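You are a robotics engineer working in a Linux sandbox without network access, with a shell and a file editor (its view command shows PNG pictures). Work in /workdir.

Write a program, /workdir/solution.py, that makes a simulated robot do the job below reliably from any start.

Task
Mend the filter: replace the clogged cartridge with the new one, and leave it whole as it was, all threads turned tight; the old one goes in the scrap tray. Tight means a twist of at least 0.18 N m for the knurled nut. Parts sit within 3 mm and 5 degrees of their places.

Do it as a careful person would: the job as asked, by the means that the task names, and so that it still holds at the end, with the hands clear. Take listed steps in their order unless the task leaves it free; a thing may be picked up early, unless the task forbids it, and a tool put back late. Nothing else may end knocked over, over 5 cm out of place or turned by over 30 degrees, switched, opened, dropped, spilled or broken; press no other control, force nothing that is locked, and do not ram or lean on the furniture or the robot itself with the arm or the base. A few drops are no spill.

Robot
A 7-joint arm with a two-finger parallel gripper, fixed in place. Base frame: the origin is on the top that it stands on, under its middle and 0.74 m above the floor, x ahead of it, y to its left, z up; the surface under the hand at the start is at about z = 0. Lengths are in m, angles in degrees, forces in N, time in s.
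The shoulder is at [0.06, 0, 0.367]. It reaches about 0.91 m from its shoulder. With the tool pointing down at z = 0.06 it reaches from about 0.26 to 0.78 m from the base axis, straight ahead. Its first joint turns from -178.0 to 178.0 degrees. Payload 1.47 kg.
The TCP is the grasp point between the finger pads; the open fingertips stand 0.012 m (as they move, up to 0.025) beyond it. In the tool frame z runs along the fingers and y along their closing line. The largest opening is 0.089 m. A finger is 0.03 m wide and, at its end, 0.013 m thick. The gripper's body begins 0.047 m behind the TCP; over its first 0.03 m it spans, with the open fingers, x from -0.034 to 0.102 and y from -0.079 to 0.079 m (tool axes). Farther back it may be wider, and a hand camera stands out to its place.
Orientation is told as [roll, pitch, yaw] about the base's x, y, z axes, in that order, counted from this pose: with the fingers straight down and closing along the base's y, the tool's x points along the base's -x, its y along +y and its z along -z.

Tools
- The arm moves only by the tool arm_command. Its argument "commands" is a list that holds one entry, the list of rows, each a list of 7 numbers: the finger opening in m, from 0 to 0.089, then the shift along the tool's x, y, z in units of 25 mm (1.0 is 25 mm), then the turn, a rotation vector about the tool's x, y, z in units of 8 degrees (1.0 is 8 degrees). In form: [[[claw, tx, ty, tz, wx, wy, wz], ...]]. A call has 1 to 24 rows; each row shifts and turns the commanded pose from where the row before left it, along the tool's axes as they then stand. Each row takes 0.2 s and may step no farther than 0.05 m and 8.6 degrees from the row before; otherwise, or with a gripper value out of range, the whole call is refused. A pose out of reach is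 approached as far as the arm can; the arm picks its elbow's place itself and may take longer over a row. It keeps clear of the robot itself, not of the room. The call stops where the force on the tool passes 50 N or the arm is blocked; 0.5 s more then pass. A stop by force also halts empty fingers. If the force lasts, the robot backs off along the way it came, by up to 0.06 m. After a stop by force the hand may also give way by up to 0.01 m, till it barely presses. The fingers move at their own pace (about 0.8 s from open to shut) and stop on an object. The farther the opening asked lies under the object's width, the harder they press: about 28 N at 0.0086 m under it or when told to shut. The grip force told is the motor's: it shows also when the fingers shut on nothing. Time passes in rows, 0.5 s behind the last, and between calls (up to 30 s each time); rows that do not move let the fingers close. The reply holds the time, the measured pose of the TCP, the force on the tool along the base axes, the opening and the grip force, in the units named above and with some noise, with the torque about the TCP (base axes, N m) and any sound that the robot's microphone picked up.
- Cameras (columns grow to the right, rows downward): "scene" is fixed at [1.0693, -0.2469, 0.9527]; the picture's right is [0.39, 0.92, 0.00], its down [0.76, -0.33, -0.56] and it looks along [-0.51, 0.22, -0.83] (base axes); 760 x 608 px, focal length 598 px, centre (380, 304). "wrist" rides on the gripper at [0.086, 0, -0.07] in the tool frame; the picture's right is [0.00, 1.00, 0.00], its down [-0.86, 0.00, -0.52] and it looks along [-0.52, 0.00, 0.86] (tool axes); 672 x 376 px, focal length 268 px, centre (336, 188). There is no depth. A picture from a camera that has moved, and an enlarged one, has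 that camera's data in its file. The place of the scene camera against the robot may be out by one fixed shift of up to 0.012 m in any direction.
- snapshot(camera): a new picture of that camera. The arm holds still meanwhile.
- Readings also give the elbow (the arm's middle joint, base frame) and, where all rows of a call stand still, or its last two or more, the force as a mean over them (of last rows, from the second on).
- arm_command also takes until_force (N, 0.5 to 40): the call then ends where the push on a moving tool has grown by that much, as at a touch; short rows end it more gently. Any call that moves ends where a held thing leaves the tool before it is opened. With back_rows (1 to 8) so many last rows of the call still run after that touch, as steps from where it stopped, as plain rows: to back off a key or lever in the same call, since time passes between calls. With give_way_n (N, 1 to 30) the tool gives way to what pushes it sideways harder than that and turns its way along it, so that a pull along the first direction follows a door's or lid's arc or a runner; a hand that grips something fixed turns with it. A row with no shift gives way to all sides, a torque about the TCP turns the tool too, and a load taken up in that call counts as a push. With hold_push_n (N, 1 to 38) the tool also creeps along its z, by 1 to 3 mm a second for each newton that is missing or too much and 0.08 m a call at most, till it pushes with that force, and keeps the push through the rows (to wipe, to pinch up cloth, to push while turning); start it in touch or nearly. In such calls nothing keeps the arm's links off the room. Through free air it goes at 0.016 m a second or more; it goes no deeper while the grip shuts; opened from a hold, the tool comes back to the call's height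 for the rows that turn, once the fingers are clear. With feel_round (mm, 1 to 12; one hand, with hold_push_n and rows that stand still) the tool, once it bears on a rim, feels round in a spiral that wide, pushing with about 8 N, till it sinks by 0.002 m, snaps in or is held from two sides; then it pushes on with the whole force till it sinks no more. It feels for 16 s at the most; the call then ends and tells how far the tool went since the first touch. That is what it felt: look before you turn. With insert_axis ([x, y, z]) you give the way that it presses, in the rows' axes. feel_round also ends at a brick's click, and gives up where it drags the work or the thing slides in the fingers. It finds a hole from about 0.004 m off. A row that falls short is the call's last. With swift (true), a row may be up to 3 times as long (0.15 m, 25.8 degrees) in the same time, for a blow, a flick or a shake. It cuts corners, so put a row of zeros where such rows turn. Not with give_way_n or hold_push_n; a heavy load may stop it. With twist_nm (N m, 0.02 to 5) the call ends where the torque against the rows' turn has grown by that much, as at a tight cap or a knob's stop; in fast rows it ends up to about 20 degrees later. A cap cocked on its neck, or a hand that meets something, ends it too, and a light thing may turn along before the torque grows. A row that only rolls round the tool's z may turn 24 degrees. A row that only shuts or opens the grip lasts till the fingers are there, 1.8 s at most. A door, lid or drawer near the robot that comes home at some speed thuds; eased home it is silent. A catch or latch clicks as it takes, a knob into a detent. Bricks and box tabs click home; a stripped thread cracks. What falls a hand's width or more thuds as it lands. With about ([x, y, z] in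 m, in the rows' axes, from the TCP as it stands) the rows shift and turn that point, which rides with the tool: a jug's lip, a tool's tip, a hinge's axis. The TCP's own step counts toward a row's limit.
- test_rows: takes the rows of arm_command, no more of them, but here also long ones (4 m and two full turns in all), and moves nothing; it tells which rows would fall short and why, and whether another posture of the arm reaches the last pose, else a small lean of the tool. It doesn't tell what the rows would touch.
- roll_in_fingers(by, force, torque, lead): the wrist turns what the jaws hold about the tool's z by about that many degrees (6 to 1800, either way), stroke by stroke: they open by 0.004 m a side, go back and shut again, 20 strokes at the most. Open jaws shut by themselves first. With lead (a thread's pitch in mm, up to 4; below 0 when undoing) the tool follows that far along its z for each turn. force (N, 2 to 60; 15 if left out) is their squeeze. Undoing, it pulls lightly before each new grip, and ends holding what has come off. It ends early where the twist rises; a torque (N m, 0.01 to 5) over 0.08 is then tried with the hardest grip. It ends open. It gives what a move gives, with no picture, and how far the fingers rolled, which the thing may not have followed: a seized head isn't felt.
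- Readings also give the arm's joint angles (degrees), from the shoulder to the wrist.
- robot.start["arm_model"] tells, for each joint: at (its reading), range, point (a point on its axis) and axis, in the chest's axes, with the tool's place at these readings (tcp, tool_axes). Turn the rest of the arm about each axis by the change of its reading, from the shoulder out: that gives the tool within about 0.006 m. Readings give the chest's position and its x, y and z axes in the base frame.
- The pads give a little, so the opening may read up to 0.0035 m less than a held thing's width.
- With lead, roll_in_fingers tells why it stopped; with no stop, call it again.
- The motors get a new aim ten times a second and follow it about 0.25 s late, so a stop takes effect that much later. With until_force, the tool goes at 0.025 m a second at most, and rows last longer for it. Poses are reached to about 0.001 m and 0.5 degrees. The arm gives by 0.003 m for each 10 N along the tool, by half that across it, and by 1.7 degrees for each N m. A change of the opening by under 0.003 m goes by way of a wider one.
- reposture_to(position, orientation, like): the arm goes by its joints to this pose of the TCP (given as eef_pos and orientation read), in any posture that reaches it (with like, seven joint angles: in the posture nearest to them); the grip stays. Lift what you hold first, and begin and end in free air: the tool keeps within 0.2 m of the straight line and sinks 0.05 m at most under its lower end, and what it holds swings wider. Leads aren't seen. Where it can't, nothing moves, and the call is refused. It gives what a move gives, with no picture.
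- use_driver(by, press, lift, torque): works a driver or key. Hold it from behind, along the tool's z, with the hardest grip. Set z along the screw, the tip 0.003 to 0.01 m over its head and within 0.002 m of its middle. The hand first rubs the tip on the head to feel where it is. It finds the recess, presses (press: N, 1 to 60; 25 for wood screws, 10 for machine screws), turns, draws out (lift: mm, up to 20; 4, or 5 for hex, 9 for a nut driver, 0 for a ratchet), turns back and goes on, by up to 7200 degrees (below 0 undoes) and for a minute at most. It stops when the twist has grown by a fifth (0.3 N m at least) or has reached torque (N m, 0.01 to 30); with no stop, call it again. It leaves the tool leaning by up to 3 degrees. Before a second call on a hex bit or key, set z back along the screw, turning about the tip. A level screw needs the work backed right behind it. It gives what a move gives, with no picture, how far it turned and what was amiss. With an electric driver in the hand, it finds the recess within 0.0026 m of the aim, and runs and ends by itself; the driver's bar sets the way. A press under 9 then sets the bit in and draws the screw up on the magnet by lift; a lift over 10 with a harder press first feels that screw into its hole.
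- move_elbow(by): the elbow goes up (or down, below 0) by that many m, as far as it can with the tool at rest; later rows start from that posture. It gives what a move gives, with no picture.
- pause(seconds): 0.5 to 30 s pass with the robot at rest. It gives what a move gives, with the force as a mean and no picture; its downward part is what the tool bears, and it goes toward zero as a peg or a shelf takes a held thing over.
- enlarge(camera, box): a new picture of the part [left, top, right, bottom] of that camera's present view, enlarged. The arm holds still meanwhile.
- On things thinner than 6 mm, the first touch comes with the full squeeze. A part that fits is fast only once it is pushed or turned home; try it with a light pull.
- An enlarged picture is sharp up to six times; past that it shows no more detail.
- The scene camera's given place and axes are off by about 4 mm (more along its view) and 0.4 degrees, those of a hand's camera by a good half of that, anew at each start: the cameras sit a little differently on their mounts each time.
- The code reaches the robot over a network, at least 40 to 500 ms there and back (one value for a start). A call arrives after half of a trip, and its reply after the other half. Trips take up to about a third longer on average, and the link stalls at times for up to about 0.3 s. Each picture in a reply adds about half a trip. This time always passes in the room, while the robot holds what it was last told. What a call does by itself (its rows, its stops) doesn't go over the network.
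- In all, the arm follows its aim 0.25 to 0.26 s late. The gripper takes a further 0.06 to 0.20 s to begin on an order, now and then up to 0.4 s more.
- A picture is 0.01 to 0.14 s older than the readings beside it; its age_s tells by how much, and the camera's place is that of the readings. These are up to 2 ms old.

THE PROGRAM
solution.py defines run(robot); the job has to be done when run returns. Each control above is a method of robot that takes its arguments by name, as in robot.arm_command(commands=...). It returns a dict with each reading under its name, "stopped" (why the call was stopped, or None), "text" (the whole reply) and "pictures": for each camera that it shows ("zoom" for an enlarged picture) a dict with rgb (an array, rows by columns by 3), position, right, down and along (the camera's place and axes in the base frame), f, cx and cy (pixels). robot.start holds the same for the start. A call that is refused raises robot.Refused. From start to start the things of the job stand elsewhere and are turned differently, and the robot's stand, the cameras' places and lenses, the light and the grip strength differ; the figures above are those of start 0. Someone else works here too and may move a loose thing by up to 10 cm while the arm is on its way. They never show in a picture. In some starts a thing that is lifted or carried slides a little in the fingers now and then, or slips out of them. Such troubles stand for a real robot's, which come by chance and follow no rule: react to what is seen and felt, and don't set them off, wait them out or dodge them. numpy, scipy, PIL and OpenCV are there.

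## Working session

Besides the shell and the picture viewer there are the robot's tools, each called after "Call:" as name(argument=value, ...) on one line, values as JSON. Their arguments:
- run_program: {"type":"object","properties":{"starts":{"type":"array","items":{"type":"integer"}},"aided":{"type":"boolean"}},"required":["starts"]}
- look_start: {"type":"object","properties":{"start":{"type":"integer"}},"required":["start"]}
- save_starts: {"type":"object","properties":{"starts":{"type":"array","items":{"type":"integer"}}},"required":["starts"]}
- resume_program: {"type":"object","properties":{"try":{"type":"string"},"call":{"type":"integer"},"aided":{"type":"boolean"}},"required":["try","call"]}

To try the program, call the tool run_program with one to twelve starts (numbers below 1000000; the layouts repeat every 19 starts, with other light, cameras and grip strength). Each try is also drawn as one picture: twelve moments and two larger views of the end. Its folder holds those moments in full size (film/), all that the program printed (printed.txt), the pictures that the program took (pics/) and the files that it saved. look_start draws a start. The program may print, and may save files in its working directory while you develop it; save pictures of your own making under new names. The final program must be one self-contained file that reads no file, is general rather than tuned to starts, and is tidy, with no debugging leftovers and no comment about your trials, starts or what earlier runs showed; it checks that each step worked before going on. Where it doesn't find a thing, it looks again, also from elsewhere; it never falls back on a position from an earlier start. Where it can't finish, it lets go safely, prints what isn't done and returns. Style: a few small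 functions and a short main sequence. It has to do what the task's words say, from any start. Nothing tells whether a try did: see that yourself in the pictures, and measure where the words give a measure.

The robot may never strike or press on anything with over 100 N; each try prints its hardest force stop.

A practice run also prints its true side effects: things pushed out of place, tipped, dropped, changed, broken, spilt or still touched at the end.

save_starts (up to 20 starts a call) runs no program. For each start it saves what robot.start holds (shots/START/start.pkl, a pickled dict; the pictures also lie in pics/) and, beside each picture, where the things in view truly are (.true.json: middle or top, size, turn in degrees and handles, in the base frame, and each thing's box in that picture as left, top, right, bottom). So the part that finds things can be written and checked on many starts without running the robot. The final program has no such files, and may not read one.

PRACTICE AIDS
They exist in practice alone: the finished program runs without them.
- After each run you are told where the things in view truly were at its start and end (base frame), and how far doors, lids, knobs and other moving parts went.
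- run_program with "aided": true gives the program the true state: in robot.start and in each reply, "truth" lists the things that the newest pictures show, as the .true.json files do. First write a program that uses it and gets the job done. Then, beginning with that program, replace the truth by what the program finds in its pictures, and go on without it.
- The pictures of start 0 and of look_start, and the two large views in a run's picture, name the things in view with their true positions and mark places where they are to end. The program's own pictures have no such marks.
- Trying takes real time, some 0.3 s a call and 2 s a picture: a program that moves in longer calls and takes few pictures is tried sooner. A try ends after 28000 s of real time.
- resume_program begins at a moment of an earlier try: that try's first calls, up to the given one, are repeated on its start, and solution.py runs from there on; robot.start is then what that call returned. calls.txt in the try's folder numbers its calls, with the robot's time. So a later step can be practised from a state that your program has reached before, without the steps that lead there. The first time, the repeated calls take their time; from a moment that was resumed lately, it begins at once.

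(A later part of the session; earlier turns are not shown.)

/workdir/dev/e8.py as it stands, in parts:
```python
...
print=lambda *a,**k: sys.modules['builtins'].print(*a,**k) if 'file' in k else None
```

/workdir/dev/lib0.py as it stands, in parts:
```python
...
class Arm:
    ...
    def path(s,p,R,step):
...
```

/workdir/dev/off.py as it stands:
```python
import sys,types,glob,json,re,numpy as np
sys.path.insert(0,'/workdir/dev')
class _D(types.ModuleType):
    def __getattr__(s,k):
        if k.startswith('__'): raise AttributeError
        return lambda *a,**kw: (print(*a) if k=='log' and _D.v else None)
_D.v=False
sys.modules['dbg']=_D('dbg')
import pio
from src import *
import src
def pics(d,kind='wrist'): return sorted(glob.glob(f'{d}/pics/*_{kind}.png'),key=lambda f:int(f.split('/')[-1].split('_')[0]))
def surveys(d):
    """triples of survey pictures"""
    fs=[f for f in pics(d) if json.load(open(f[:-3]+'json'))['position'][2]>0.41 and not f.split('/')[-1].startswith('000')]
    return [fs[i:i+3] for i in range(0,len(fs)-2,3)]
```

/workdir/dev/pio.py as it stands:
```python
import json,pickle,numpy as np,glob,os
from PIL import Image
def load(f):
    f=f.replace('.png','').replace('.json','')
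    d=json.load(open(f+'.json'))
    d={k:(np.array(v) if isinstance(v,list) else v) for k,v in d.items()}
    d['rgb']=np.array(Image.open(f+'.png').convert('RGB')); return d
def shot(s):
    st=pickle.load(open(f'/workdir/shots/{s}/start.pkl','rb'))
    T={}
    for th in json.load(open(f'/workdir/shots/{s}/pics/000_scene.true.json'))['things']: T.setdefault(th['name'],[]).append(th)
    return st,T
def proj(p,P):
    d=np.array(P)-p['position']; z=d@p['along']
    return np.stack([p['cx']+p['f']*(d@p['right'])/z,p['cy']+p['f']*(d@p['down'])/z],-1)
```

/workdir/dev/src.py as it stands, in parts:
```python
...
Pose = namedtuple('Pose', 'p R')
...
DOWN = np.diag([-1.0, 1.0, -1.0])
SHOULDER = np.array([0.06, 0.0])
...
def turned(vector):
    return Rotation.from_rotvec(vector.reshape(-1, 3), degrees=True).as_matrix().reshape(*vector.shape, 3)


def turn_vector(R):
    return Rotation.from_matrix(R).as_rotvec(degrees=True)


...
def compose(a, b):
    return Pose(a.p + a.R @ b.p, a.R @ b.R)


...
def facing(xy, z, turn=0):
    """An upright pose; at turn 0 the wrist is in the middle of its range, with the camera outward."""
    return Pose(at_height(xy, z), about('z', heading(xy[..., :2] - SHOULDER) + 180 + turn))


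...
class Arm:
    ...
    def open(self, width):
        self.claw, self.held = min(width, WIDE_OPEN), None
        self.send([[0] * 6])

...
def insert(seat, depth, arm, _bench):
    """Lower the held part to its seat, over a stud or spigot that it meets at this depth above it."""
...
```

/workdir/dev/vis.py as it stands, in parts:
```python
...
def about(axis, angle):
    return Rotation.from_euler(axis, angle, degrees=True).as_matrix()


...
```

```bash
cd /workdir && cat > dev/kin.py <<'EOF'
import sys,pickle; sys.path.insert(0,'/workdir/dev')
from off import *
M=pickle.load(open('/workdir/shots/0/start.pkl','rb'))['arm_model']
AT=np.array(M['at']); PT=np.array(M['point'])+[0,0,.367]; AX=np.array(M['axis']); AX/=np.linalg.norm(AX,axis=1)[:,None]
T0=Pose(np.array(M['tcp'])+[0,0,.367],np.array(M['tool_axes']).T); RG=np.array(M['range'])
def fk(q):
    T=Pose(np.zeros(3),np.eye(3)); pts=[]
    for a,p,d in zip(AX,PT,q-AT):
        pts.append(T.p+T.R@p); R=turned(a*d); T=compose(T,Pose(p-R@p,R))
    return compose(T,T0),pts
def ik(goal,q):
    def f(x):
        T=fk(np.insert(x,2,0))[0]; return np.r_[(T.p-goal.p)*1000,turn_vector(goal.R.T@T.R)*3]
    r=least_squares(f,np.delete(q,2),max_nfev=15); return np.insert(r.x,2,0),np.abs(r.fun).max()
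if __name__=='__main__':
  z=float(sys.argv[1])
  for pitch in map(int,sys.argv[2:]):
    print('pitch',pitch,'z',z,' cell: J5/J6/J7 Wz')
    for r in (.25,.32,.4,.48,.56,.64,.72,.8):
        row=[]
        for turn in (0,30,60,90,120,150):
            q=np.array([0,0,0,130,0,50,-turn*1.])
            for s in np.linspace(0,1,9):
                p,R=facing(SHOULDER+[.45+s*(r-.45),0],.2+s*(z-.2),turn); q,e=ik(Pose(p,R@about('y',s*pitch)@DOWN),q)
            W=fk(q)[1][5]; bad=e>2 or (q<RG[:,0]).any() or (q>RG[:,1]).any()
            row.append('      --      ' if e>2 else '%4d/%4d/%4d %2d%s'%(q[4],q[5],q[6],W[2]*100,'!' if bad else ' '))
        print('%.2f'%r,' | '.join(row))
EOF
cd dev; export OMP_NUM_THREADS=1; (python3 kin.py 0.035 55 25 > /tmp/a.txt & python3 kin.py 0.035 -35 0 > /tmp/b.txt; wait); cat /tmp/a.txt /tmp/b.txt
```

```text
pitch 55 z 0.035  cell: J5/J6/J7 Wz
0.25    0/-123/   0 11! |  120/  63/-200 23! |   86/  54/-189 23! |   56/  55/-178 23! |   33/  62/-174 23  |   15/  68/-175 23!
0.32    0/-107/   0 11! |  129/  61/-190 23! |   90/  55/-180 23! |   58/  59/-171 23  |   33/  68/-168 23  |   15/  77/-172 23 
0.40    0/ -90/   0 11  |  133/  55/-181 23! |   92/  54/-171 23  |   58/  62/-163 23  |   34/  76/-162 23  |   16/  88/-168 23 
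0.48    0/ -75/   0 11  |  133/  49/-172 23  |   90/  53/-161 23  |   57/  66/-154 23  |   34/  84/-154 23  |   17/ 104/-163 23 
0.56    0/ -62/   0 11  |  130/  42/-164 23  |   87/  52/-151 23  |   55/  71/-144 22  |   35/ 100/-143 22  |       --      
0.64    0/ -49/   0 11  |  124/  36/-153 23  |   82/  52/-139 22  |   53/  78/-131 21  |       --       |       --      
0.72    0/ -36/   0 11  |  114/  30/-138 22  |   74/  54/-124 21  |       --       |       --       |       --      
0.80    0/ -20/   0 11  |   92/  26/-113 20  |       --       |       --       |       --       |       --      
pitch 25 z 0.035  cell: J5/J6/J7 Wz
0.25    0/ -66/   0 22  |  144/  24/-178 29! |  108/  24/-175 29! |   74/  25/-171 29  |   43/  28/-170 29  |   19/  31/-174 29 
0.32    0/ -49/   0 22  |  137/  18/-167 29  |   99/  22/-162 28  |   64/  27/-160 28  |   36/  33/-162 28  |   16/  38/-170 29 
0.40    0/ -35/   0 22  |  124/  14/-151 28  |   85/  22/-146 28  |   54/  31/-147 28  |   31/  40/-154 28  |   14/  47/-166 28 
0.48    0/ -23/   0 22  |  104/  11/-130 27  |   71/  23/-130 27  |   45/  36/-137 28  |   26/  48/-148 28  |   12/  57/-163 28 
0.56    0/ -12/   0 22  |   80/  11/-105 26  |   57/  26/-115 27  |   38/  42/-127 27  |   23/  58/-142 28  |   11/  69/-160 28 
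0.64    0/  -1/   0 22  |   55/  14/ -80 25  |   44/  32/-101 26  |   31/  52/-118 27  |   20/  73/-135 28  |       --      
0.72    0/  10/   0 22  |   34/  22/ -61 24  |   33/  43/ -88 25  |       --       |       --       |       --      
0.80    0/  32/   0 22  |       --       |       --       |       --       |       --       |       --      
pitch -35 z 0.035  cell: J5/J6/J7 Wz
0.25    0/  46/   0 28  |  -17/  44/  -5 28  |  -38/  40/  -7 28  |  -67/  36/  -5 28  | -102/  35/   1 28  | -140/  38/   5 28 
0.32    0/  54/   0 28  |  -16/  52/  -8 28  |  -35/  45/ -14 27  |  -63/  38/ -14 27  |  -98/  33/  -9 28  | -139/  32/  -3 28 
0.40    0/  64/   0 28  |  -15/  61/ -12 27  |  -32/  52/ -21 27  |  -57/  41/ -24 27  |  -91/  32/ -21 27  | -134/  26/ -13 27 
0.48    0/  76/   0 28  |  -14/  72/ -15 27  |  -30/  60/ -27 27  |  -51/  45/ -34 27  |  -82/  32/ -34 27  | -124/  21/ -26 27 
0.56    0/  98/   0 28  |  -13/  88/ -19 27  |  -27/  70/ -34 27  |  -45/  51/ -44 26  |  -72/  33/ -47 26  | -110/  18/ -43 26 
0.64       --       |       --       |       --       |  -40/  60/ -54 26  |  -61/  36/ -61 25  |  -90/  16/ -64 25 
0.72       --       |       --       |       --       |       --       |  -49/  43/ -77 24  |  -65/  18/ -89 23 
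0.80       --       |       --       |       --       |       --       |       --       |  -39/  28/-116 21 
pitch 0 z 0.035  cell: J5/J6/J7 Wz
0.25    0/  -6/   0 28  |    0/  -6/ -30 28  |    0/  -6/ -60 28  |    0/  -6/ -90 28  |    0/  -6/-120 28  |    0/  -6/-150 28 
0.32    0/   2/   0 28  |    0/   2/ -29 28  |    0/   2/ -59 28  |    0/   2/ -89 28  |    0/   2/-119 28  |    0/   2/-149 28 
0.40    0/  11/   0 28  |    0/  11/ -29 28  |    0/  11/ -59 28  |    0/  11/ -89 28  |    0/  11/-119 28  |    0/  11/-149 28 
0.48    0/  20/   0 28  |    0/  20/ -29 28  |    0/  20/ -59 28  |    0/  20/ -89 28  |    0/  20/-119 28  |    0/  20/-149 28 
0.56    0/  30/   0 28  |    0/  30/ -29 28  |    0/  30/ -59 28  |    0/  30/ -89 28  |    0/  30/-119 28  |    0/  30/-149 28 
0.64    0/  42/   0 28  |    0/  42/ -29 28  |    0/  42/ -59 28  |    0/  42/ -89 28  |    0/  42/-119 28  |    0/  42/-149 28 
0.72    0/  69/   0 28  |    0/  69/ -29 28  |    0/  69/ -59 28  |    0/  69/ -89 28  |    0/  69/-119 28  |    0/  69/-149 28 
0.80       --       |       --       |       --       |       --       |       --       |       --      
```

```bash
cd /workdir && wc -l dev/src.py && sed -n 1,330p dev/src.py
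```

```text
1044 dev/src.py
"""Swap the cartridge of the bench filter: nuts off, hood off, old one out, new one in, hood on, nuts tight.

Lengths are in m, angles in degrees. A part's pose is the middle of its top face and its axes: z leads
out of the top, and the fingers close along y.
"""
from collections import namedtuple
from functools import partial
from itertools import chain, product
from types import SimpleNamespace

import cv2
import numpy as np
from scipy.optimize import least_squares
from scipy.spatial import ConvexHull
from scipy.spatial.transform import Rotation

Pose = namedtuple('Pose', 'p R')
Solid = namedtuple('Solid', 'points tangents normals')
Part = namedtuple('Part', 'name colour contrast solids rests height radius size width grip')

UP = np.array([0.0, 0.0, 1.0])
DOWN = np.diag([-1.0, 1.0, -1.0])
SHOULDER = np.array([0.06, 0.0])
WIDE_OPEN = 0.089
WRIST_BACK = 0.22
WRIST_REACH = (0.215, 0.697)
HAND = np.array([(x, y, -0.047) for x in (-0.034, 0, 0.034) for y in (-0.079, -0.04, 0, 0.04, 0.079)]
                + [(x, y, -0.047) for x in (0.07, 0.102) for y in (-0.025, 0, 0.025)]
                + [(x, y, z) for x in (-0.045, 0.045) for y in (-0.05, 0, 0.05) for z in (-0.1, -0.15, -0.2, -0.25)])
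TURNS = np.arange(-110, 111, 10)
LEANS = np.arange(-180, 180, 5)
CELL = 0.003
GRID = np.stack(np.meshgrid(*[np.arange(-0.96, 0.96, CELL)] * 2), -1)
STAND = np.all(abs(GRID - (0, 0.04)) < (0.16, 0.2), -1)

TRAY_SIZE = (0.125, 0.16)
FILTER_RADIUS = 0.095
STUD_OFFSET = 0.064
STUD_TIP = 0.145
SPIGOT_TIP = 0.042
CARTRIDGE_SEAT = 0.1
HOOD_SEAT = 0.125
NUT_SEAT = 0.141
THREAD_LENGTH = 0.006
PITCH = 0.001
TIGHT = 0.3
TRIES = 10
import dbg  #dbg


class Failure(Exception):
    """A step did not work."""


# ---------------------------------------------------------------- geometry

def about(axis, angle):
    return turned(np.multiply.outer(angle, np.eye(3)['xyz'.index(axis)]))


def turned(vector):
    return Rotation.from_rotvec(vector.reshape(-1, 3), degrees=True).as_matrix().reshape(*vector.shape, 3)


def turn_vector(R):
    return Rotation.from_matrix(R).as_rotvec(degrees=True)


def wrap(angle, period=360):
    return (angle + period / 2) % period - period / 2


def heading(v):
    return np.degrees(np.arctan2(v[..., 1], v[..., 0]))


def distance(a, b):
    return np.linalg.norm(a[..., :2] - b[..., :2], axis=-1)


def at_height(xy, z):
    return np.concatenate([xy[..., :2], np.full_like(xy[..., :1], z)], -1)


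def raised(pose, by):
    return Pose(pose.p + by * UP, pose.R)


def compose(a, b):
    return Pose(a.p + a.R @ b.p, a.R @ b.R)


def inverse(pose):
    return Pose(-pose.p @ pose.R, pose.R.T)


def facing(xy, z, turn=0):
    """An upright pose; at turn 0 the wrist is in the middle of its range, with the camera outward."""
    return Pose(at_height(xy, z), about('z', heading(xy[..., :2] - SHOULDER) + 180 + turn))


def turn_of(pose):
    return wrap(heading(pose.R[..., 1]) - heading(pose.p[..., :2] - SHOULDER) + 90)


def tilt_of(pose):
    return np.degrees(np.arccos(np.clip(pose.R[2, 2], -1, 1)))


# ---------------------------------------------------------------- the parts

def ring(radius, count):
    return radius * about('z', np.linspace(0, 360, count, endpoint=False))[..., 0]


def prism(corners, top, bottom, covered=None):
    """The edges of an upright prism; an edge on the covered level shows only from the side of its normal."""
    rim = np.concatenate([np.linspace(a, b, 1 + int(distance(a, b) / 0.0024), endpoint=False)
                          for a, b in zip(corners, np.roll(corners, -1, 0))])
    points = np.r_[at_height(rim, top), at_height(rim, bottom)]
    tangents = np.tile(at_height(np.roll(rim, -1, 0) - np.roll(rim, 1, 0), 0), (2, 1))
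    return Solid(points, tangents, np.cross(tangents, UP) * (points[:, 2:] == covered))


def disc(radius, top, bottom, covered=None):
    return prism(ring(radius, int(radius / 0.0003)), top, bottom, covered)


def tipped(step, *ways):
    """The attitudes of a part that is tipped over in any direction; each way is a tilt and a roll about its axis."""
    return [about('z', yaw) @ about('y', tilt) @ about('z', roll) for yaw in range(0, 360, step) for tilt, roll in ways]


def hood_solids(bar):
    corners = np.array([(1, 1), (-1, 1), (-1, -1), (1, -1)]) * bar
    return [disc(0.0384, 0, -0.0087), prism(corners, 0, -0.008), disc(0.013, 0.0235, 0)]


NUT = Part('nut', 'brass', 0.045, [disc(0.0137, -0.0004, -0.0102), disc(0.0078, -0.0102, -0.0157)],
           [(z, [np.eye(3)]) for z in (0.014, 0.022, 0.144, 0.155)] + [(0.014, tipped(30, (90, 0)))],
           height=0.016, radius=0.014, size=0.035, width=0.028, grip=-0.004)
NEW = Part('new cartridge', 'dark', 0.5, [disc(0.0249, 0, -0.008, -0.008), disc(0.0249, -0.062, -0.07, -0.062)],
           [(z, [np.eye(3)]) for z in (0.072, 0.104)] + [(0.026, tipped(12, (90, 0)))],
           height=0.07, radius=0.025, size=0.07, width=0.05, grip=-0.011)
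OLD = NEW._replace(name='clogged cartridge')
HOOD = Part('hood', 'dark', 0.5, hood_solids((0.0139, 0.078)),
            [(z, about('z', range(0, 180, 8))) for z in (0.095, 0.125, 0.153)]
            + [(0.074, tipped(10, (66, 90))), (0.038, tipped(10, (90, -20), (90, 0), (90, 20))),
               (0.026, tipped(10, (137, -15), (137, 15), (160, 90), (180, 0)))],
            height=0.095, radius=0.038, size=0.1, width=0.026, grip=0.013)
HOOD_ACROSS_BAR = HOOD._replace(solids=hood_solids((0.078, 0.0139)))
HOOD_BY_GLASS = HOOD._replace(width=0.076, grip=-0.055)


def studs_of(housing):
    """Where the tops of the two nuts belong."""
    return [at_height(housing.p + side * STUD_OFFSET * housing.R[:, 1], NUT_SEAT) for side in (1, -1)]


def cartridge_seat(housing):
    """Where the cartridge belongs, turned so that the fingers pass between the studs."""
    return facing(housing.p, CARTRIDGE_SEAT, wrap(turn_of(housing) + 90, 180))


def middle_of(part, pose):
    return pose.p - part.height / 2 * pose.R[:, 2]


def depth_of(part, R):
    """How far the part reaches below the middle of its top face in this attitude."""
    return part.height * np.maximum(0, R[..., 2, 2]) + part.radius * np.hypot(R[..., 0, 2], R[..., 1, 2])


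def is_on_bench(part, pose):
    return pose.p[2] - depth_of(part, pose.R) < 0.026


def squared(part, pose, within):
    """The pose made exactly upright, lying or upside down if it is so within this angle, and not under the bench."""
    excess, axis = wrap(tilt_of(pose), 90), about('z', heading(pose.R[:, 2]))[:, 1]
    R = turned(-excess * axis) @ pose.R if abs(excess) < within else pose.R
    top = middle_of(part, pose) + part.height / 2 * R[:, 2]
    return Pose(at_height(top, max(top[2], depth_of(part, R))), R)


def grasp_of(part, pose, lean=0):
    """The tool's pose that holds the part, leaning about the closing line, with the fingertips off the ground."""
    R = pose.R @ about('y', lean) @ DOWN
    pad = pose.p + (part.grip + 0.007 * abs(np.sin(np.radians(lean))))[..., None] * pose.R[..., 2]
    lowest = pose.p[2] - depth_of(part, pose.R) + 0.002 + 0.008 * abs(R[..., 2, 2]) + 0.015 * abs(R[..., 2, 0])
    pad[..., 2] = np.maximum(pad[..., 2], lowest)
    return Pose(pad - 0.016 * R[..., 2], R)


# ---------------------------------------------------------------- pictures

class View:
    """One picture: its camera and its colour channels, which are NaN where the hand is in the way."""

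    def __init__(self, picture, white=None, mount=np.zeros(6)):
        rgb = picture['rgb'].astype('f4')
        self.rgb = picture['rgb']  #dbg
        if white is None:
            middle = rgb[:len(rgb) * 2 // 3, rgb.shape[1] // 3:-rgb.shape[1] // 3]
            white = np.median(middle[middle.sum(2) >= np.percentile(middle.sum(2), 65)], 0)
        r, g, b = (rgb / white / 3).transpose(2, 0, 1).copy()
        total = r + g + b + 0.05
        self.white = white
        self.colour = dict(dark=-np.log(3 * np.max([r, g, b], 0) + 0.05), brass=np.clip((g - b) / total, 0, 0.1),
                           red=(r - 2 * g + b) / total, blue=(b - r) / total)
        self.f = picture['f']
        self.centre = np.array([picture['cx'], picture['cy']]) - 0.5
        axes = np.array([picture['right'], picture['down'], picture['along']]).T
        self.told = Pose(np.array(picture['position']), turned(turn_vector(axes)))
        self.remount(mount)

    def remount(self, mount):
        self.p, self.R = compose(self.told, Pose(mount[:3], turned(mount[3:])))
        return self

    def project(self, points):
        d = (points - self.p) @ self.R
        return self.centre + self.f * d[..., :2] / np.maximum(d[..., 2:], 1e-4)

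    def scale(self, point):
        return self.f / np.linalg.norm(point - self.p)

    def hide(self, points):
        for image in self.colour.values():
            cv2.fillConvexPoly(image, cv2.convexHull(np.clip(self.project(points), -3e4, 3e4).astype('i4')), np.nan)

    def plan(self, image, z):
        """The image as seen from above on the level z."""
        return sample(image.astype('f4'), self.project(at_height(GRID, z)))

    def surfaces(self):
        """Which pixels show plain bench top, and which show something low: floor, tray, hose or nut."""
        dark, brass, red, blue = (blurred(image, 1) for image in self.colour.values())
        tinted = (brass > 0.025) | (red > 0.06) | (blue > 0.12)
        return ~tinted & (dark < 0.9) & (np.hypot(*np.gradient(dark)) < 0.035), tinted


def sample(image, uv):
    return cv2.remap(image, uv.astype('f4'), None, cv2.INTER_LINEAR, borderValue=np.nan)


def blurred(image, pixels):
    return cv2.GaussianBlur(image, (0, 0), max(0.7, pixels))


def outline(view, part, pose):
    """The points that bound the part in the view, in its own axes, and the outward direction in the picture."""
    def pixels(points):
        return view.project(pose.p + points @ pose.R.T)

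    points, tangents, normals = (np.concatenate(field) for field in zip(*part.solids))
    along = pixels(points + 0.01 * tangents) - pixels(points)
    across = along[:, ::-1] * [-1, 1] / np.linalg.norm(along, axis=1)[:, None]
    hulls = [ConvexHull(pixels(solid.points)).equations for solid in part.solids]
    probes = pixels(points) + np.multiply.outer([-1, 1], across) * 0.0001 * view.scale(pose.p)
    behind, ahead = np.any([(probes @ hull[:, :2].T + hull[:, 2]).max(2) < 0 for hull in hulls], 0)
    keep = (behind != ahead) & ((((view.p - pose.p) @ pose.R - points) * normals).sum(1) >= 0)
    return points[keep], np.where(behind[:, None], across, -across)[keep]


def standing_out(view, part, spots, R):
    """By how much most of the part's outline stands out, if it is at each of the spots in the attitude R."""
    middle = spots.mean(0)
    points, outward = outline(view, part, Pose(middle, R))
    some = np.linspace(0, len(points) - 1, 32).astype(int)
    uv, step = view.project(spots[:, None] + points[some] @ R.T), outward[some] * 0.004 * view.scale(middle)
    image = view.colour[part.colour]
    return np.sort(np.nan_to_num(sample(image, uv - step) - sample(image, uv + step)), 1)[:, 5:19].mean(1)


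def search(views, part, spots, ways):
    """The poses in which the part seems to rest on these spots in one of these ways, the likeliest first."""
    def best_two(scores):
        return np.sort(np.nan_to_num(scores), 0)[-2:].mean(0)

    found, probes = [], ring(0.7 * part.radius, 5)
    tiles = np.floor(spots / 0.15) @ [1, 100] * (np.ptp(spots, axis=0).max() > 0.15)
    for tile, (z, attitudes) in product(np.unique(tiles), ways):
        tops = at_height(spots[tiles == tile], z)
        shades = [sample(view.colour[part.colour], view.project(tops[:, None] + probes)) for view in views]
        tops = tops[best_two(np.fmax.reduce(shades, 2)) > part.contrast]
        for R in attitudes if len(tops) else []:
            scores = best_two([standing_out(view, part, tops, R) for view in views])
            found += [(scores[i], Pose(tops[i], R)) for i in np.flatnonzero(scores > 0.4 * part.contrast)]
    found.sort(key=lambda hit: -hit[0])
    dbg.hits(found)  #dbg
    return [pose for _, pose in found]


def distinct(poses, same, count):
    kept = []
    for pose in poses:
        if len(kept) < count and not any(same(pose, other) for other in kept):
            kept.append(pose)
    return kept


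def edges(view, part, pose, reach):
    """The outline's points that have an edge within reach, its pixel and direction, and how many were in view."""
    points, across = outline(view, part, pose)
    uv, reach = view.project(pose.p + points @ pose.R.T), max(2, reach * view.scale(pose.p))
    steps = np.linspace(-reach, reach, 41)
    shades = sample(blurred(view.colour[part.colour], reach / 12), uv[:, None] + across[:, None] * steps[:, None])
    fall = np.nan_to_num(-np.gradient(shades, axis=1))
    k = fall[:, 1:-1].argmax(1) + 1
    a, b, c = (fall[np.arange(len(k)), k + d] for d in (-1, 0, 1))
    shift = steps[k] + (steps[1] - steps[0]) * 0.5 * (a - c) / np.minimum(a - 2 * b + c, -1e-9)
    sharp = (b > a) & (b > c) & (b > max(0.2 * np.percentile(b, 75), 0.015 * part.contrast))
    shown = max(np.isfinite(shades[:, 20]).sum(), 0.6 * len(points))
    return points[sharp], (uv + across * shift[:, None])[sharp], across[sharp], shown


def fit(views, part, guess, spread):
    """Move the part's outline onto the pictures' edges; gives the share of the outline that fits, and the pose.

    spread is how far the pose may stray from the guess: three shifts and three turns in the part's axes.
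    """
    def placed(x):
        return compose(guess, Pose(x[:3], turned(x[3:])))

    def miss(x):
        p, R = placed(x)
        return np.concatenate([((view.project(p + points @ R.T) - goal) * across).sum(1) / view.scale(p)
                               for view, (points, goal, across, _) in zip(views, found)])
```

```bash
cd /workdir && sed -n 330,700p dev/src.py
```

```text
    x, spread = np.zeros(6), np.maximum(spread, 1e-6)
    for reach in (0.007, 0.005, 0.003, 0.002, 0.0012):
        found = [edges(view, part, placed(x), reach) for view in views]
        x = least_squares(lambda x: np.r_[np.arcsinh(miss(x) * 3 / reach), x / spread], x,
                          x_scale=spread, ftol=1e-4).x
    return np.sum(abs(miss(x)) < 0.0006) / sum(shown for *_, shown in found), placed(x)


def best_fit(views, part, guesses, spread):
    share, pose = max((fit(views, part, guess, spread) for guess in guesses), key=lambda found: found[0])
    dbg.fit(views, part, guesses[0], pose, share)  #dbg
    return share, pose


def is_clogged(view, pose):
    """Whether the cartridge's pleats are brown."""
    points = pose.p + disc(0.023, -0.025, -0.045).points @ pose.R.T
    nearest = points[np.argsort(np.linalg.norm(points - view.p, axis=1))[:40]]
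    dbg.log('  pleats', np.nanmedian(sample(view.colour['blue'], view.project(nearest)[None])))  #dbg
    return np.nanmedian(sample(view.colour['blue'], view.project(nearest)[None])) < -0.15


def shows_collar(view, pose):
    """Whether the nut's upper face bears the collar, which belongs underneath."""
    rings = np.stack([ring(radius, 36) for radius in np.linspace(0.0065, 0.012, 12)], 1)
    shades = sample(view.colour['dark'], view.project(pose.p + rings @ pose.R.T))
    dbg.log('  collar', np.nanpercentile(np.ptp(shades, axis=1), 60))  #dbg
    return np.nanpercentile(np.ptp(shades, axis=1), 60) > 0.35


def recognise(views, part, guess):
    """The part's pose in close views of the place where it is thought to be, or None."""
    spread = [0.008, 0.008, 0.008, 10, 10, 10]
    share, pose = best_fit(views, part, [guess], spread)
    if share < 0.85:
        ways = [way for way in part.rests if abs(way[0] - guess.p[2]) < 0.045]
        starts = distinct(search(views, part, GRID[distance(GRID, guess.p) < 0.02], ways),
                          lambda a, b: np.array_equal(a.R, b.R) and a.p[2] == b.p[2], 7)
        share, pose = best_fit(views, part, [guess, *starts], spread)
    if share < 0.55 or ('cartridge' in part.name and any(is_clogged(view, pose) for view in views) != (part is OLD)):
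        return None
    if part is NUT and tilt_of(pose) < 25 and all(shows_collar(view, pose) for view in views):
        pose = best_fit(views, part, [Pose(pose.p - 0.0105 * UP, DOWN)], [0.003, 0.003, 0.003, 0, 0, 0])[1]
    return squared(part, pose, 10)


# ---------------------------------------------------------------- the arm

def polar(tool):
    """The tool's pose as azimuth, radius, height, tilt and turn of the wrist."""
    azimuth = heading(tool.p[:2] - SHOULDER)
    R = about('z', -azimuth - 180) @ tool.R @ DOWN
    tilt = np.degrees(np.cross(UP, R[:, 2]) / np.sinc(np.arccos(min(1, R[2, 2])) / np.pi))
    return np.array([azimuth, distance(tool.p, SHOULDER), tool.p[2], *tilt, heading((turned(-tilt) @ R)[:, 0])])


def from_polar(c):
    round_base = about('z', c[0])
    return Pose(at_height(SHOULDER, c[2]) + round_base[:, 0] * c[1],
                round_base @ about('z', 180) @ turned(c[3:6]) @ about('z', c[6]) @ DOWN)


class Arm:
    """The robot's moves, grip and hand camera; held is the part in the fingers, hold its pose in the tool's axes."""

    def __init__(self, robot):
        self.robot = robot
        self.read(robot.start)
        self.claw, self.held, self.hold = WIDE_OPEN, None, None
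        self.white, self.mount = None, np.zeros(6)
        self.camera = View(robot.start['pictures']['wrist'])
        self.eye = compose(inverse(self.pose), self.camera.told)

    def read(self, reply):
        roll, pitch, yaw = reply['orientation']
        self.pose = Pose(np.array(reply['eef_pos']), about('z', yaw) @ about('y', pitch) @ about('x', roll) @ DOWN)
        self.gap, self.wrist, self.elbow = reply['finger_gap'], reply['joint angles'][6], np.array(reply['elbow'])
        return reply['stopped'] or ''

    def send(self, steps, **options):
        """Run rows; tells why they were stopped, if they were."""
        stopped = self.read(self.robot.arm_command(commands=[[[self.claw, *step] for step in steps]], **options))
        if self.held and (self.gap < self.held.width / 2 or 'left the tool' in stopped):
            part, self.held = self.held, None
            raise Failure(f'the {part.name} slipped out of the fingers')
        return stopped

    def steps_to(self, goal, stride):
        """Rows that lead round the base to the goal and keep the wrist within its range."""
        a, b = polar(self.pose), polar(goal)
        a[6] = wrap(a[6] + self.wrist) - self.wrist
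        if abs(wrap(b[6] - a[6])) < 20:
            b[6] = a[6] + wrap(b[6] - a[6])
        d = b - a
        length = np.linalg.norm([np.radians(d[0]) * max(a[1], b[1]), d[1], d[2]])
        angle = abs(d[0]) + abs(d[6]) + np.linalg.norm(d[3:6])
        poses = [from_polar(c) for c in np.linspace(a, b, 2 + int(max(length / stride, angle / 8.4)))]
        steps = [compose(inverse(before), after) for before, after in zip(poses, poses[1:])]
        return [[*(p / 0.025).tolist(), *(turn_vector(R) / 8).tolist()] for p, R in steps] + [[0] * 6] * 2

    def move(self, goal, stride, **options):
        """Go to the goal; tells whether something stopped the tool on the way."""
        for _ in range(3):
            steps = self.steps_to(goal, stride)
            if any(self.send(steps[i:i + 24], **options) for i in range(0, len(steps), 24)):
                return True
            if np.linalg.norm(self.pose.p - goal.p) < 0.005:
                return False
            dbg.log('short', goal.p, self.pose.p)  #dbg
        raise Failure('the arm does not get to its goal')

    def glide(self, goal, stride, **options):
        if self.move(goal, stride, **options):
            dbg.log('MET', goal.p, self.pose.p, options)  #dbg
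            raise Failure('the hand met something on its way')

    def settle(self, goal):
        for _ in range(4):
            p, R = compose(inverse(self.pose), goal)
            if np.linalg.norm(p) < 0.0005 and np.linalg.norm(turn_vector(R)) < 0.4:
                break
            self.lower(compose(self.pose, Pose(0.8 * p, turned(0.8 * turn_vector(R)))), 8)

    def safe_height(self):
        return 0.17 + (self.held.height + np.linalg.norm(self.hold.p) if self.held else 0.03)

    def rise(self, level=0):
        level = max(level, self.safe_height())
        if self.pose.p[2] < level - 0.003:
            self.glide(Pose(at_height(self.pose.p, level), self.pose.R), 0.015)

    def lift_elbow(self):
        """Turns of the wrist swing the elbow out to the side, where it may meet the room: bring it back up."""
        sideways = facing(self.pose.p - WRIST_BACK * self.pose.R[:, 2], 0).R[:2, 1]
        for _ in range(3):
            if abs((self.elbow[:2] - SHOULDER) @ sideways) > 0.055:
                dbg.log('  elbow', (self.elbow[:2] - SHOULDER) @ sideways, self.elbow, distance(self.pose.p, SHOULDER))  #dbg
                self.read(self.robot.move_elbow(by=0.03))

    def travel(self, goal):
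        """Go over everything on the bench to above the goal."""
        level, stride = max(goal.p[2], self.safe_height()), 0.015 if self.held else 0.035
        self.rise(level)
        self.glide(Pose(at_height(goal.p, max(level, self.pose.p[2])), goal.R), stride)
        if self.pose.p[2] > level + 0.003:
            self.glide(Pose(at_height(goal.p, level), goal.R), stride)
        self.lift_elbow()

    def circle(self, centre, z, turns):
        """Stop at each of these turns of the wrist, as nearly above the centre as the arm reaches."""
        out = centre[:2] - SHOULDER
        centre = SHOULDER + out * np.clip(np.linalg.norm(out), 0.3, 0.65) / np.linalg.norm(out)
        for turn in sorted(turns, reverse=bool(self.wrist < 0)):
            p, R = facing(centre, z, turn)
            self.travel(Pose(p, R @ DOWN))
            yield turn

    def lower(self, goal, force=6):
        self.glide(goal, 0.005, until_force=force)

    def touch_down(self, goal, force=4):
        """Sink slowly till something bears the tool; tells how far above the goal that is."""
        self.move(raised(goal, -0.005), 0.0015, until_force=force)
        return self.pose.p[2] - goal.p[2]

    def open(self, width):
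        self.claw, self.held = min(width, WIDE_OPEN), None
        self.send([[0] * 6])

    def withdraw(self):
        """Take the hand up and open it wide."""
        self.open(max(self.claw, self.gap + 0.01))
        self.rise()
        self.open(WIDE_OPEN)

    def grip(self, part):
        self.claw = 0.0
        self.send([[0] * 6])
        if abs(self.gap - part.width) > 0.004:
            dbg.log('BADGRIP', part.name, self.gap)  #dbg
            raise Failure(f'the fingers did not get the {part.name}')
        self.held = part

    def roll(self, by, **options):
        """Roll the nut between the fingers along its thread; tells how far, and whether its twist ended that."""
        reply = self.robot.roll_in_fingers(by=float(np.clip(by, -1800, 1800)), force=60,
                                           lead=float(np.sign(by) * PITCH * 1000), **options)
        stopped = self.read(reply)
        self.held = NUT if abs(self.gap - NUT.width) < 0.004 else None
        self.claw = 0.0 if self.held else NUT.width + 0.013
        return reply['fingers rolled'], 'torque' in stopped

    def look(self, point=None, size=None):
        """A picture of the hand camera, enlarged round the point if one is given, with the fingers masked."""
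        if point is None:
            picture = self.robot.snapshot(camera='wrist')['pictures']['wrist']
        else:
            self.camera.p, self.camera.R = compose(self.pose, self.eye)
            half, frame = size * self.camera.scale(point), self.camera.colour['dark'].shape[::-1]
            middle = np.clip(self.camera.project(point), 0, frame)
            box = np.clip([middle - half, middle + half], 0, frame)
            picture = self.robot.enlarge(camera='wrist', box=box.ravel().tolist())['pictures']['zoom']
        view = View(picture, self.white, self.mount)
        inner, tip = self.gap / 2, np.interp(self.gap, [0.04, WIDE_OPEN], [0.027, 0.015])
        for side in (-1, 1):
            finger = [(x, side * y, z) for x in (-0.018, 0.018)
                      for y, z in ((inner, tip), (inner + 0.017, tip), (inner, -0.02), (0.083, -0.045))]
            view.hide(self.pose.p + finger @ self.pose.R.T)
        return view

    def look_past(self):
        """A whole picture of the hand camera, with the held part masked too."""
        view = self.look()
        if self.held:
            p, R = compose(self.pose, self.hold)
            solids = [*self.held.solids, disc(self.held.radius + 0.005, 0.005, -self.held.height - 0.008)]
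            view.hide(p + 1.1 * np.concatenate([solid.points for solid in solids]) @ R.T)
        return view


# ---------------------------------------------------------------- the bench

def cell_of(xy):
    i = np.clip(np.rint((xy[..., :2] - GRID[0, 0]) / CELL).astype(int), 0, len(GRID) - 1)
    return i[..., 1], i[..., 0]


def clear_of(mask):
    """How far each cell lies outside the mask; negative inside it."""
    outside, inside = (cv2.distanceTransform(cells.astype('u1'), cv2.DIST_L2, 5) for cells in (~mask, mask))
    return (outside - inside) * CELL


def patches_of(mask, shrink, grow):
    return clear_of(clear_of(mask) < -shrink) <= grow


def lookouts(centre):
    """The centre, then places round it from which to look again."""
    radial = facing(centre, 0).R[:2, :2]
    return [centre[:2] + radial @ shift for shift in ((0, 0), (0.18, 0), (-0.18, 0), (0, 0.1), (0, -0.1))]


def look_round(arm, centre):
    return [arm.look_past() for _ in arm.circle(centre, max(0.36, arm.safe_height() + 0.11), (-85, 0, 85))]


class Bench:
    """Maps round the filter: the bench's top, what of it is bare now, what is low and what may be tall."""

    def __init__(self, housing):
        self.housing, self.mishaps = housing, []
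        self.off_axis = distance(GRID, housing.p)
        self.top = np.zeros_like(STAND)

    def survey(self, arm, centre):
        self.views = look_round(arm, centre)
        self.bare, self.low = np.zeros_like(STAND), np.zeros_like(STAND)
        for view in self.views:
            plain, tinted = (view.plan(mask, 0) > 0.9 for mask in view.surfaces())
            inner = clear_of(plain) < -0.012
            patches = cv2.connectedComponents(inner.astype('u1'), connectivity=4)[1]
            self.top |= clear_of(inner & np.isin(patches, patches[abs(self.off_axis - 0.12) < 0.02])) <= 0.012
            self.bare |= self.top & (clear_of(inner) <= 0.012) & ~STAND
            self.low |= patches_of(tinted, 0.004, 0.016)
        core = (np.min([distance(GRID, stud) for stud in studs_of(self.housing)], 0) < 0.015) | (self.off_axis < 0.04)
        self.tall = np.where(self.off_axis < FILTER_RADIUS, core, ~(self.bare | self.low)) | STAND

    def vacate(self, part, pose):
        """Take the part that is to be picked up out of the maps."""
        itself = (distance(GRID, middle_of(part, pose)) < 0.9 * part.size) & (self.off_axis > FILTER_RADIUS) & ~STAND
        self.tall &= ~itself
        self.bare |= itself & (~self.low | (part is NUT))

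    def best_way(self, part, tools, merit):
        """The index of the tool's pose within reach that best combines its merit with room for the hand."""
        tips = [(x, side * (part.width / 2 + 0.022), 0.02) for x in (-0.015, 0.015) for side in (-1, 1)]
        points = tools.p[..., None, :] + np.r_[HAND, tips] @ tools.R.swapaxes(-1, -2)
        tall, low = (np.where(points[..., 2] < level, clear_of(mask)[cell_of(points)], 1).min(-1)
                     for mask, level in ((self.tall, 0.2), (~self.bare, 0.045)))
        wrist, turn = distance(tools.p - WRIST_BACK * tools.R[..., 2], SHOULDER), abs(turn_of(tools))
        room = np.minimum(tall, 0.04) + 4 * np.minimum(tall, 0.008) + 0.5 * np.minimum(low, 0.02) + 4 * np.minimum(low, 0)
        strain = 10 * abs(wrist - np.clip(wrist, *WRIST_REACH)) + np.interp(turn, [0, 90, 130, 180], [0, 0.008, 0.04, 1])
        repeats = sum((distance(tools.p, p) < 0.03) & ((tools.R * R).sum((-1, -2)) > 2.9) for p, R in self.mishaps)
        score = merit + room - strain - 0.04 * repeats
        best = np.unravel_index(score.argmax(), score.shape)
        dbg.way(self, part, points[best], cell_of, tall[best], low[best], wrist[best], turn[best])  #dbg
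        return best


def find_tray(views):
    """The middle of the red tray, or None."""
    red = (np.fmax.reduce([view.plan(view.colour['red'], 0.02) for view in views]) > 0.15).astype('u1')
    for border in cv2.findContours(cv2.morphologyEx(red, cv2.MORPH_OPEN, np.ones((3, 3))),
                                   cv2.RETR_EXTERNAL, cv2.CHAIN_APPROX_NONE)[0]:
        middle, size, _ = cv2.minAreaRect(border)
        dbg.log('  tray?', GRID[0, 0] + CELL * np.array(middle), np.sort(size) * CELL)  #dbg
        if abs(np.sort(size) * CELL - TRAY_SIZE).max() < 0.03:
            return GRID[0, 0] + CELL * np.array(middle)


# ---------------------------------------------------------------- finding things

def nut_pair(views):
    """The pose of the hood between two nuts that stand as far apart as the studs, or None."""
    hits = search(views, NUT, GRID[distance(GRID, SHOULDER) < 0.78], [(NUT_SEAT - 0.002, [np.eye(3)])])
    nuts = [pose.p for pose in distinct(hits, lambda a, b: distance(a.p, b.p) < 0.022, 6)]
    for i, a in enumerate(nuts):
        for b in nuts[:i]:
            if abs(distance(a, b) - 2 * STUD_OFFSET) < 0.012:
                return Pose(at_height((a + b) / 2, HOOD_SEAT), about('z', heading(a - b) + 90))


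def calibrate(arm, rough):
    """Measure the nuts from several sides: gives the hood's pose, or None, and corrects the hand camera's mount."""
    def housing(x):
        return compose(rough, Pose(at_height(x, 0), about('z', x[2])))

    def miss(x):
        studs = studs_of(housing(x))
        return np.concatenate([(view.remount(x[3:]).project(studs[k]) - uv) / view.scale(studs[k])
                               for view, k, uv in sights])

    sights = []
    for _ in chain(arm.circle(rough.p, 0.36, (-90, 0, 90)), arm.circle(rough.p, 0.2, (-100, -45, 45, 100))):
        for k, stud in enumerate(studs_of(rough)):
            view = arm.look(stud, 0.024)
            share, nut = best_fit([view], NUT, [Pose(stud, np.eye(3))], [0.006, 0.006, 0.006, 0, 0, 0])
            if share > 0.55:
                sights.append((view, k, view.project(nut.p)))
    if len(sights) < 10:
        return None
    spread = np.array([0.01, 0.01, 5, 0.003, 0.003, 0.005, 0.25, 0.25, 0.25])
    x = least_squares(lambda x: np.r_[np.arcsinh(miss(x) / 0.0003), x / spread], np.zeros(9), x_scale=spread).x
    dbg.log('calib', housing(x).p, heading(housing(x).R[:, 1]), 'mount', x[3:6] * 1000, x[6:], 'rms', miss(x).std() * 1000, len(sights))  #dbg
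    if np.median(abs(miss(x))) > 0.0005:
        return None
    arm.mount = x[3:]
    return facing(housing(x).p, HOOD_SEAT, wrap(turn_of(housing(x)), 180))


def guesses(arm, bench, part):
    """Poses in which the part seems to rest on the bench or the filter, as seen from one lookout after another."""
    every = np.s_[::1, ::1] if part is NUT else np.s_[::2, ::2]
    for centre in lookouts(bench.housing.p):
        bench.survey(arm, centre)
        where = (clear_of(bench.top) < 0.09) & (bench.off_axis < 0.5) & (distance(GRID, SHOULDER) < 0.85)
        hits = [pose for pose in search(bench.views, part, GRID[every][where[every]], part.rests)
                if is_on_bench(part, pose) or distance(pose.p, bench.housing.p) < FILTER_RADIUS]
        yield from distinct(hits, lambda a, b: distance(middle_of(part, a), middle_of(part, b)) < 0.6 * part.size, 4)


def find(arm, bench, part, last, twin):
    """Where the part is now, looking first where it was last; twin is the pose of its like, if there is one."""
    arm.withdraw()
    for guess in chain([last] if last else [], guesses(arm, bench, part)):
        dbg.guess(part, guess)  #dbg
        if not twin or np.linalg.norm(guess.p - twin.p) > 0.025:
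            middle = middle_of(part, guess)
            pose = recognise([arm.look(middle, part.size) for _ in arm.circle(middle, 0.29, (-60, 60))], part, guess)
            if pose:
                dbg.log('found', part.name, middle_of(part, pose), 'tilt', tilt_of(pose), 'yaw', heading(pose.R[:, 1]) - 90)  #dbg
                dbg.truth('   truth', part.name, arm)  #dbg
                half_turned = last and pose.R[:, 1] @ last.R[:, 1] < 0
                return Pose(pose.p, pose.R @ about('z', 180)) if half_turned else pose
    raise Failure(f'the {part.name} is not to be seen')


# ---------------------------------------------------------------- picking up and putting down
```

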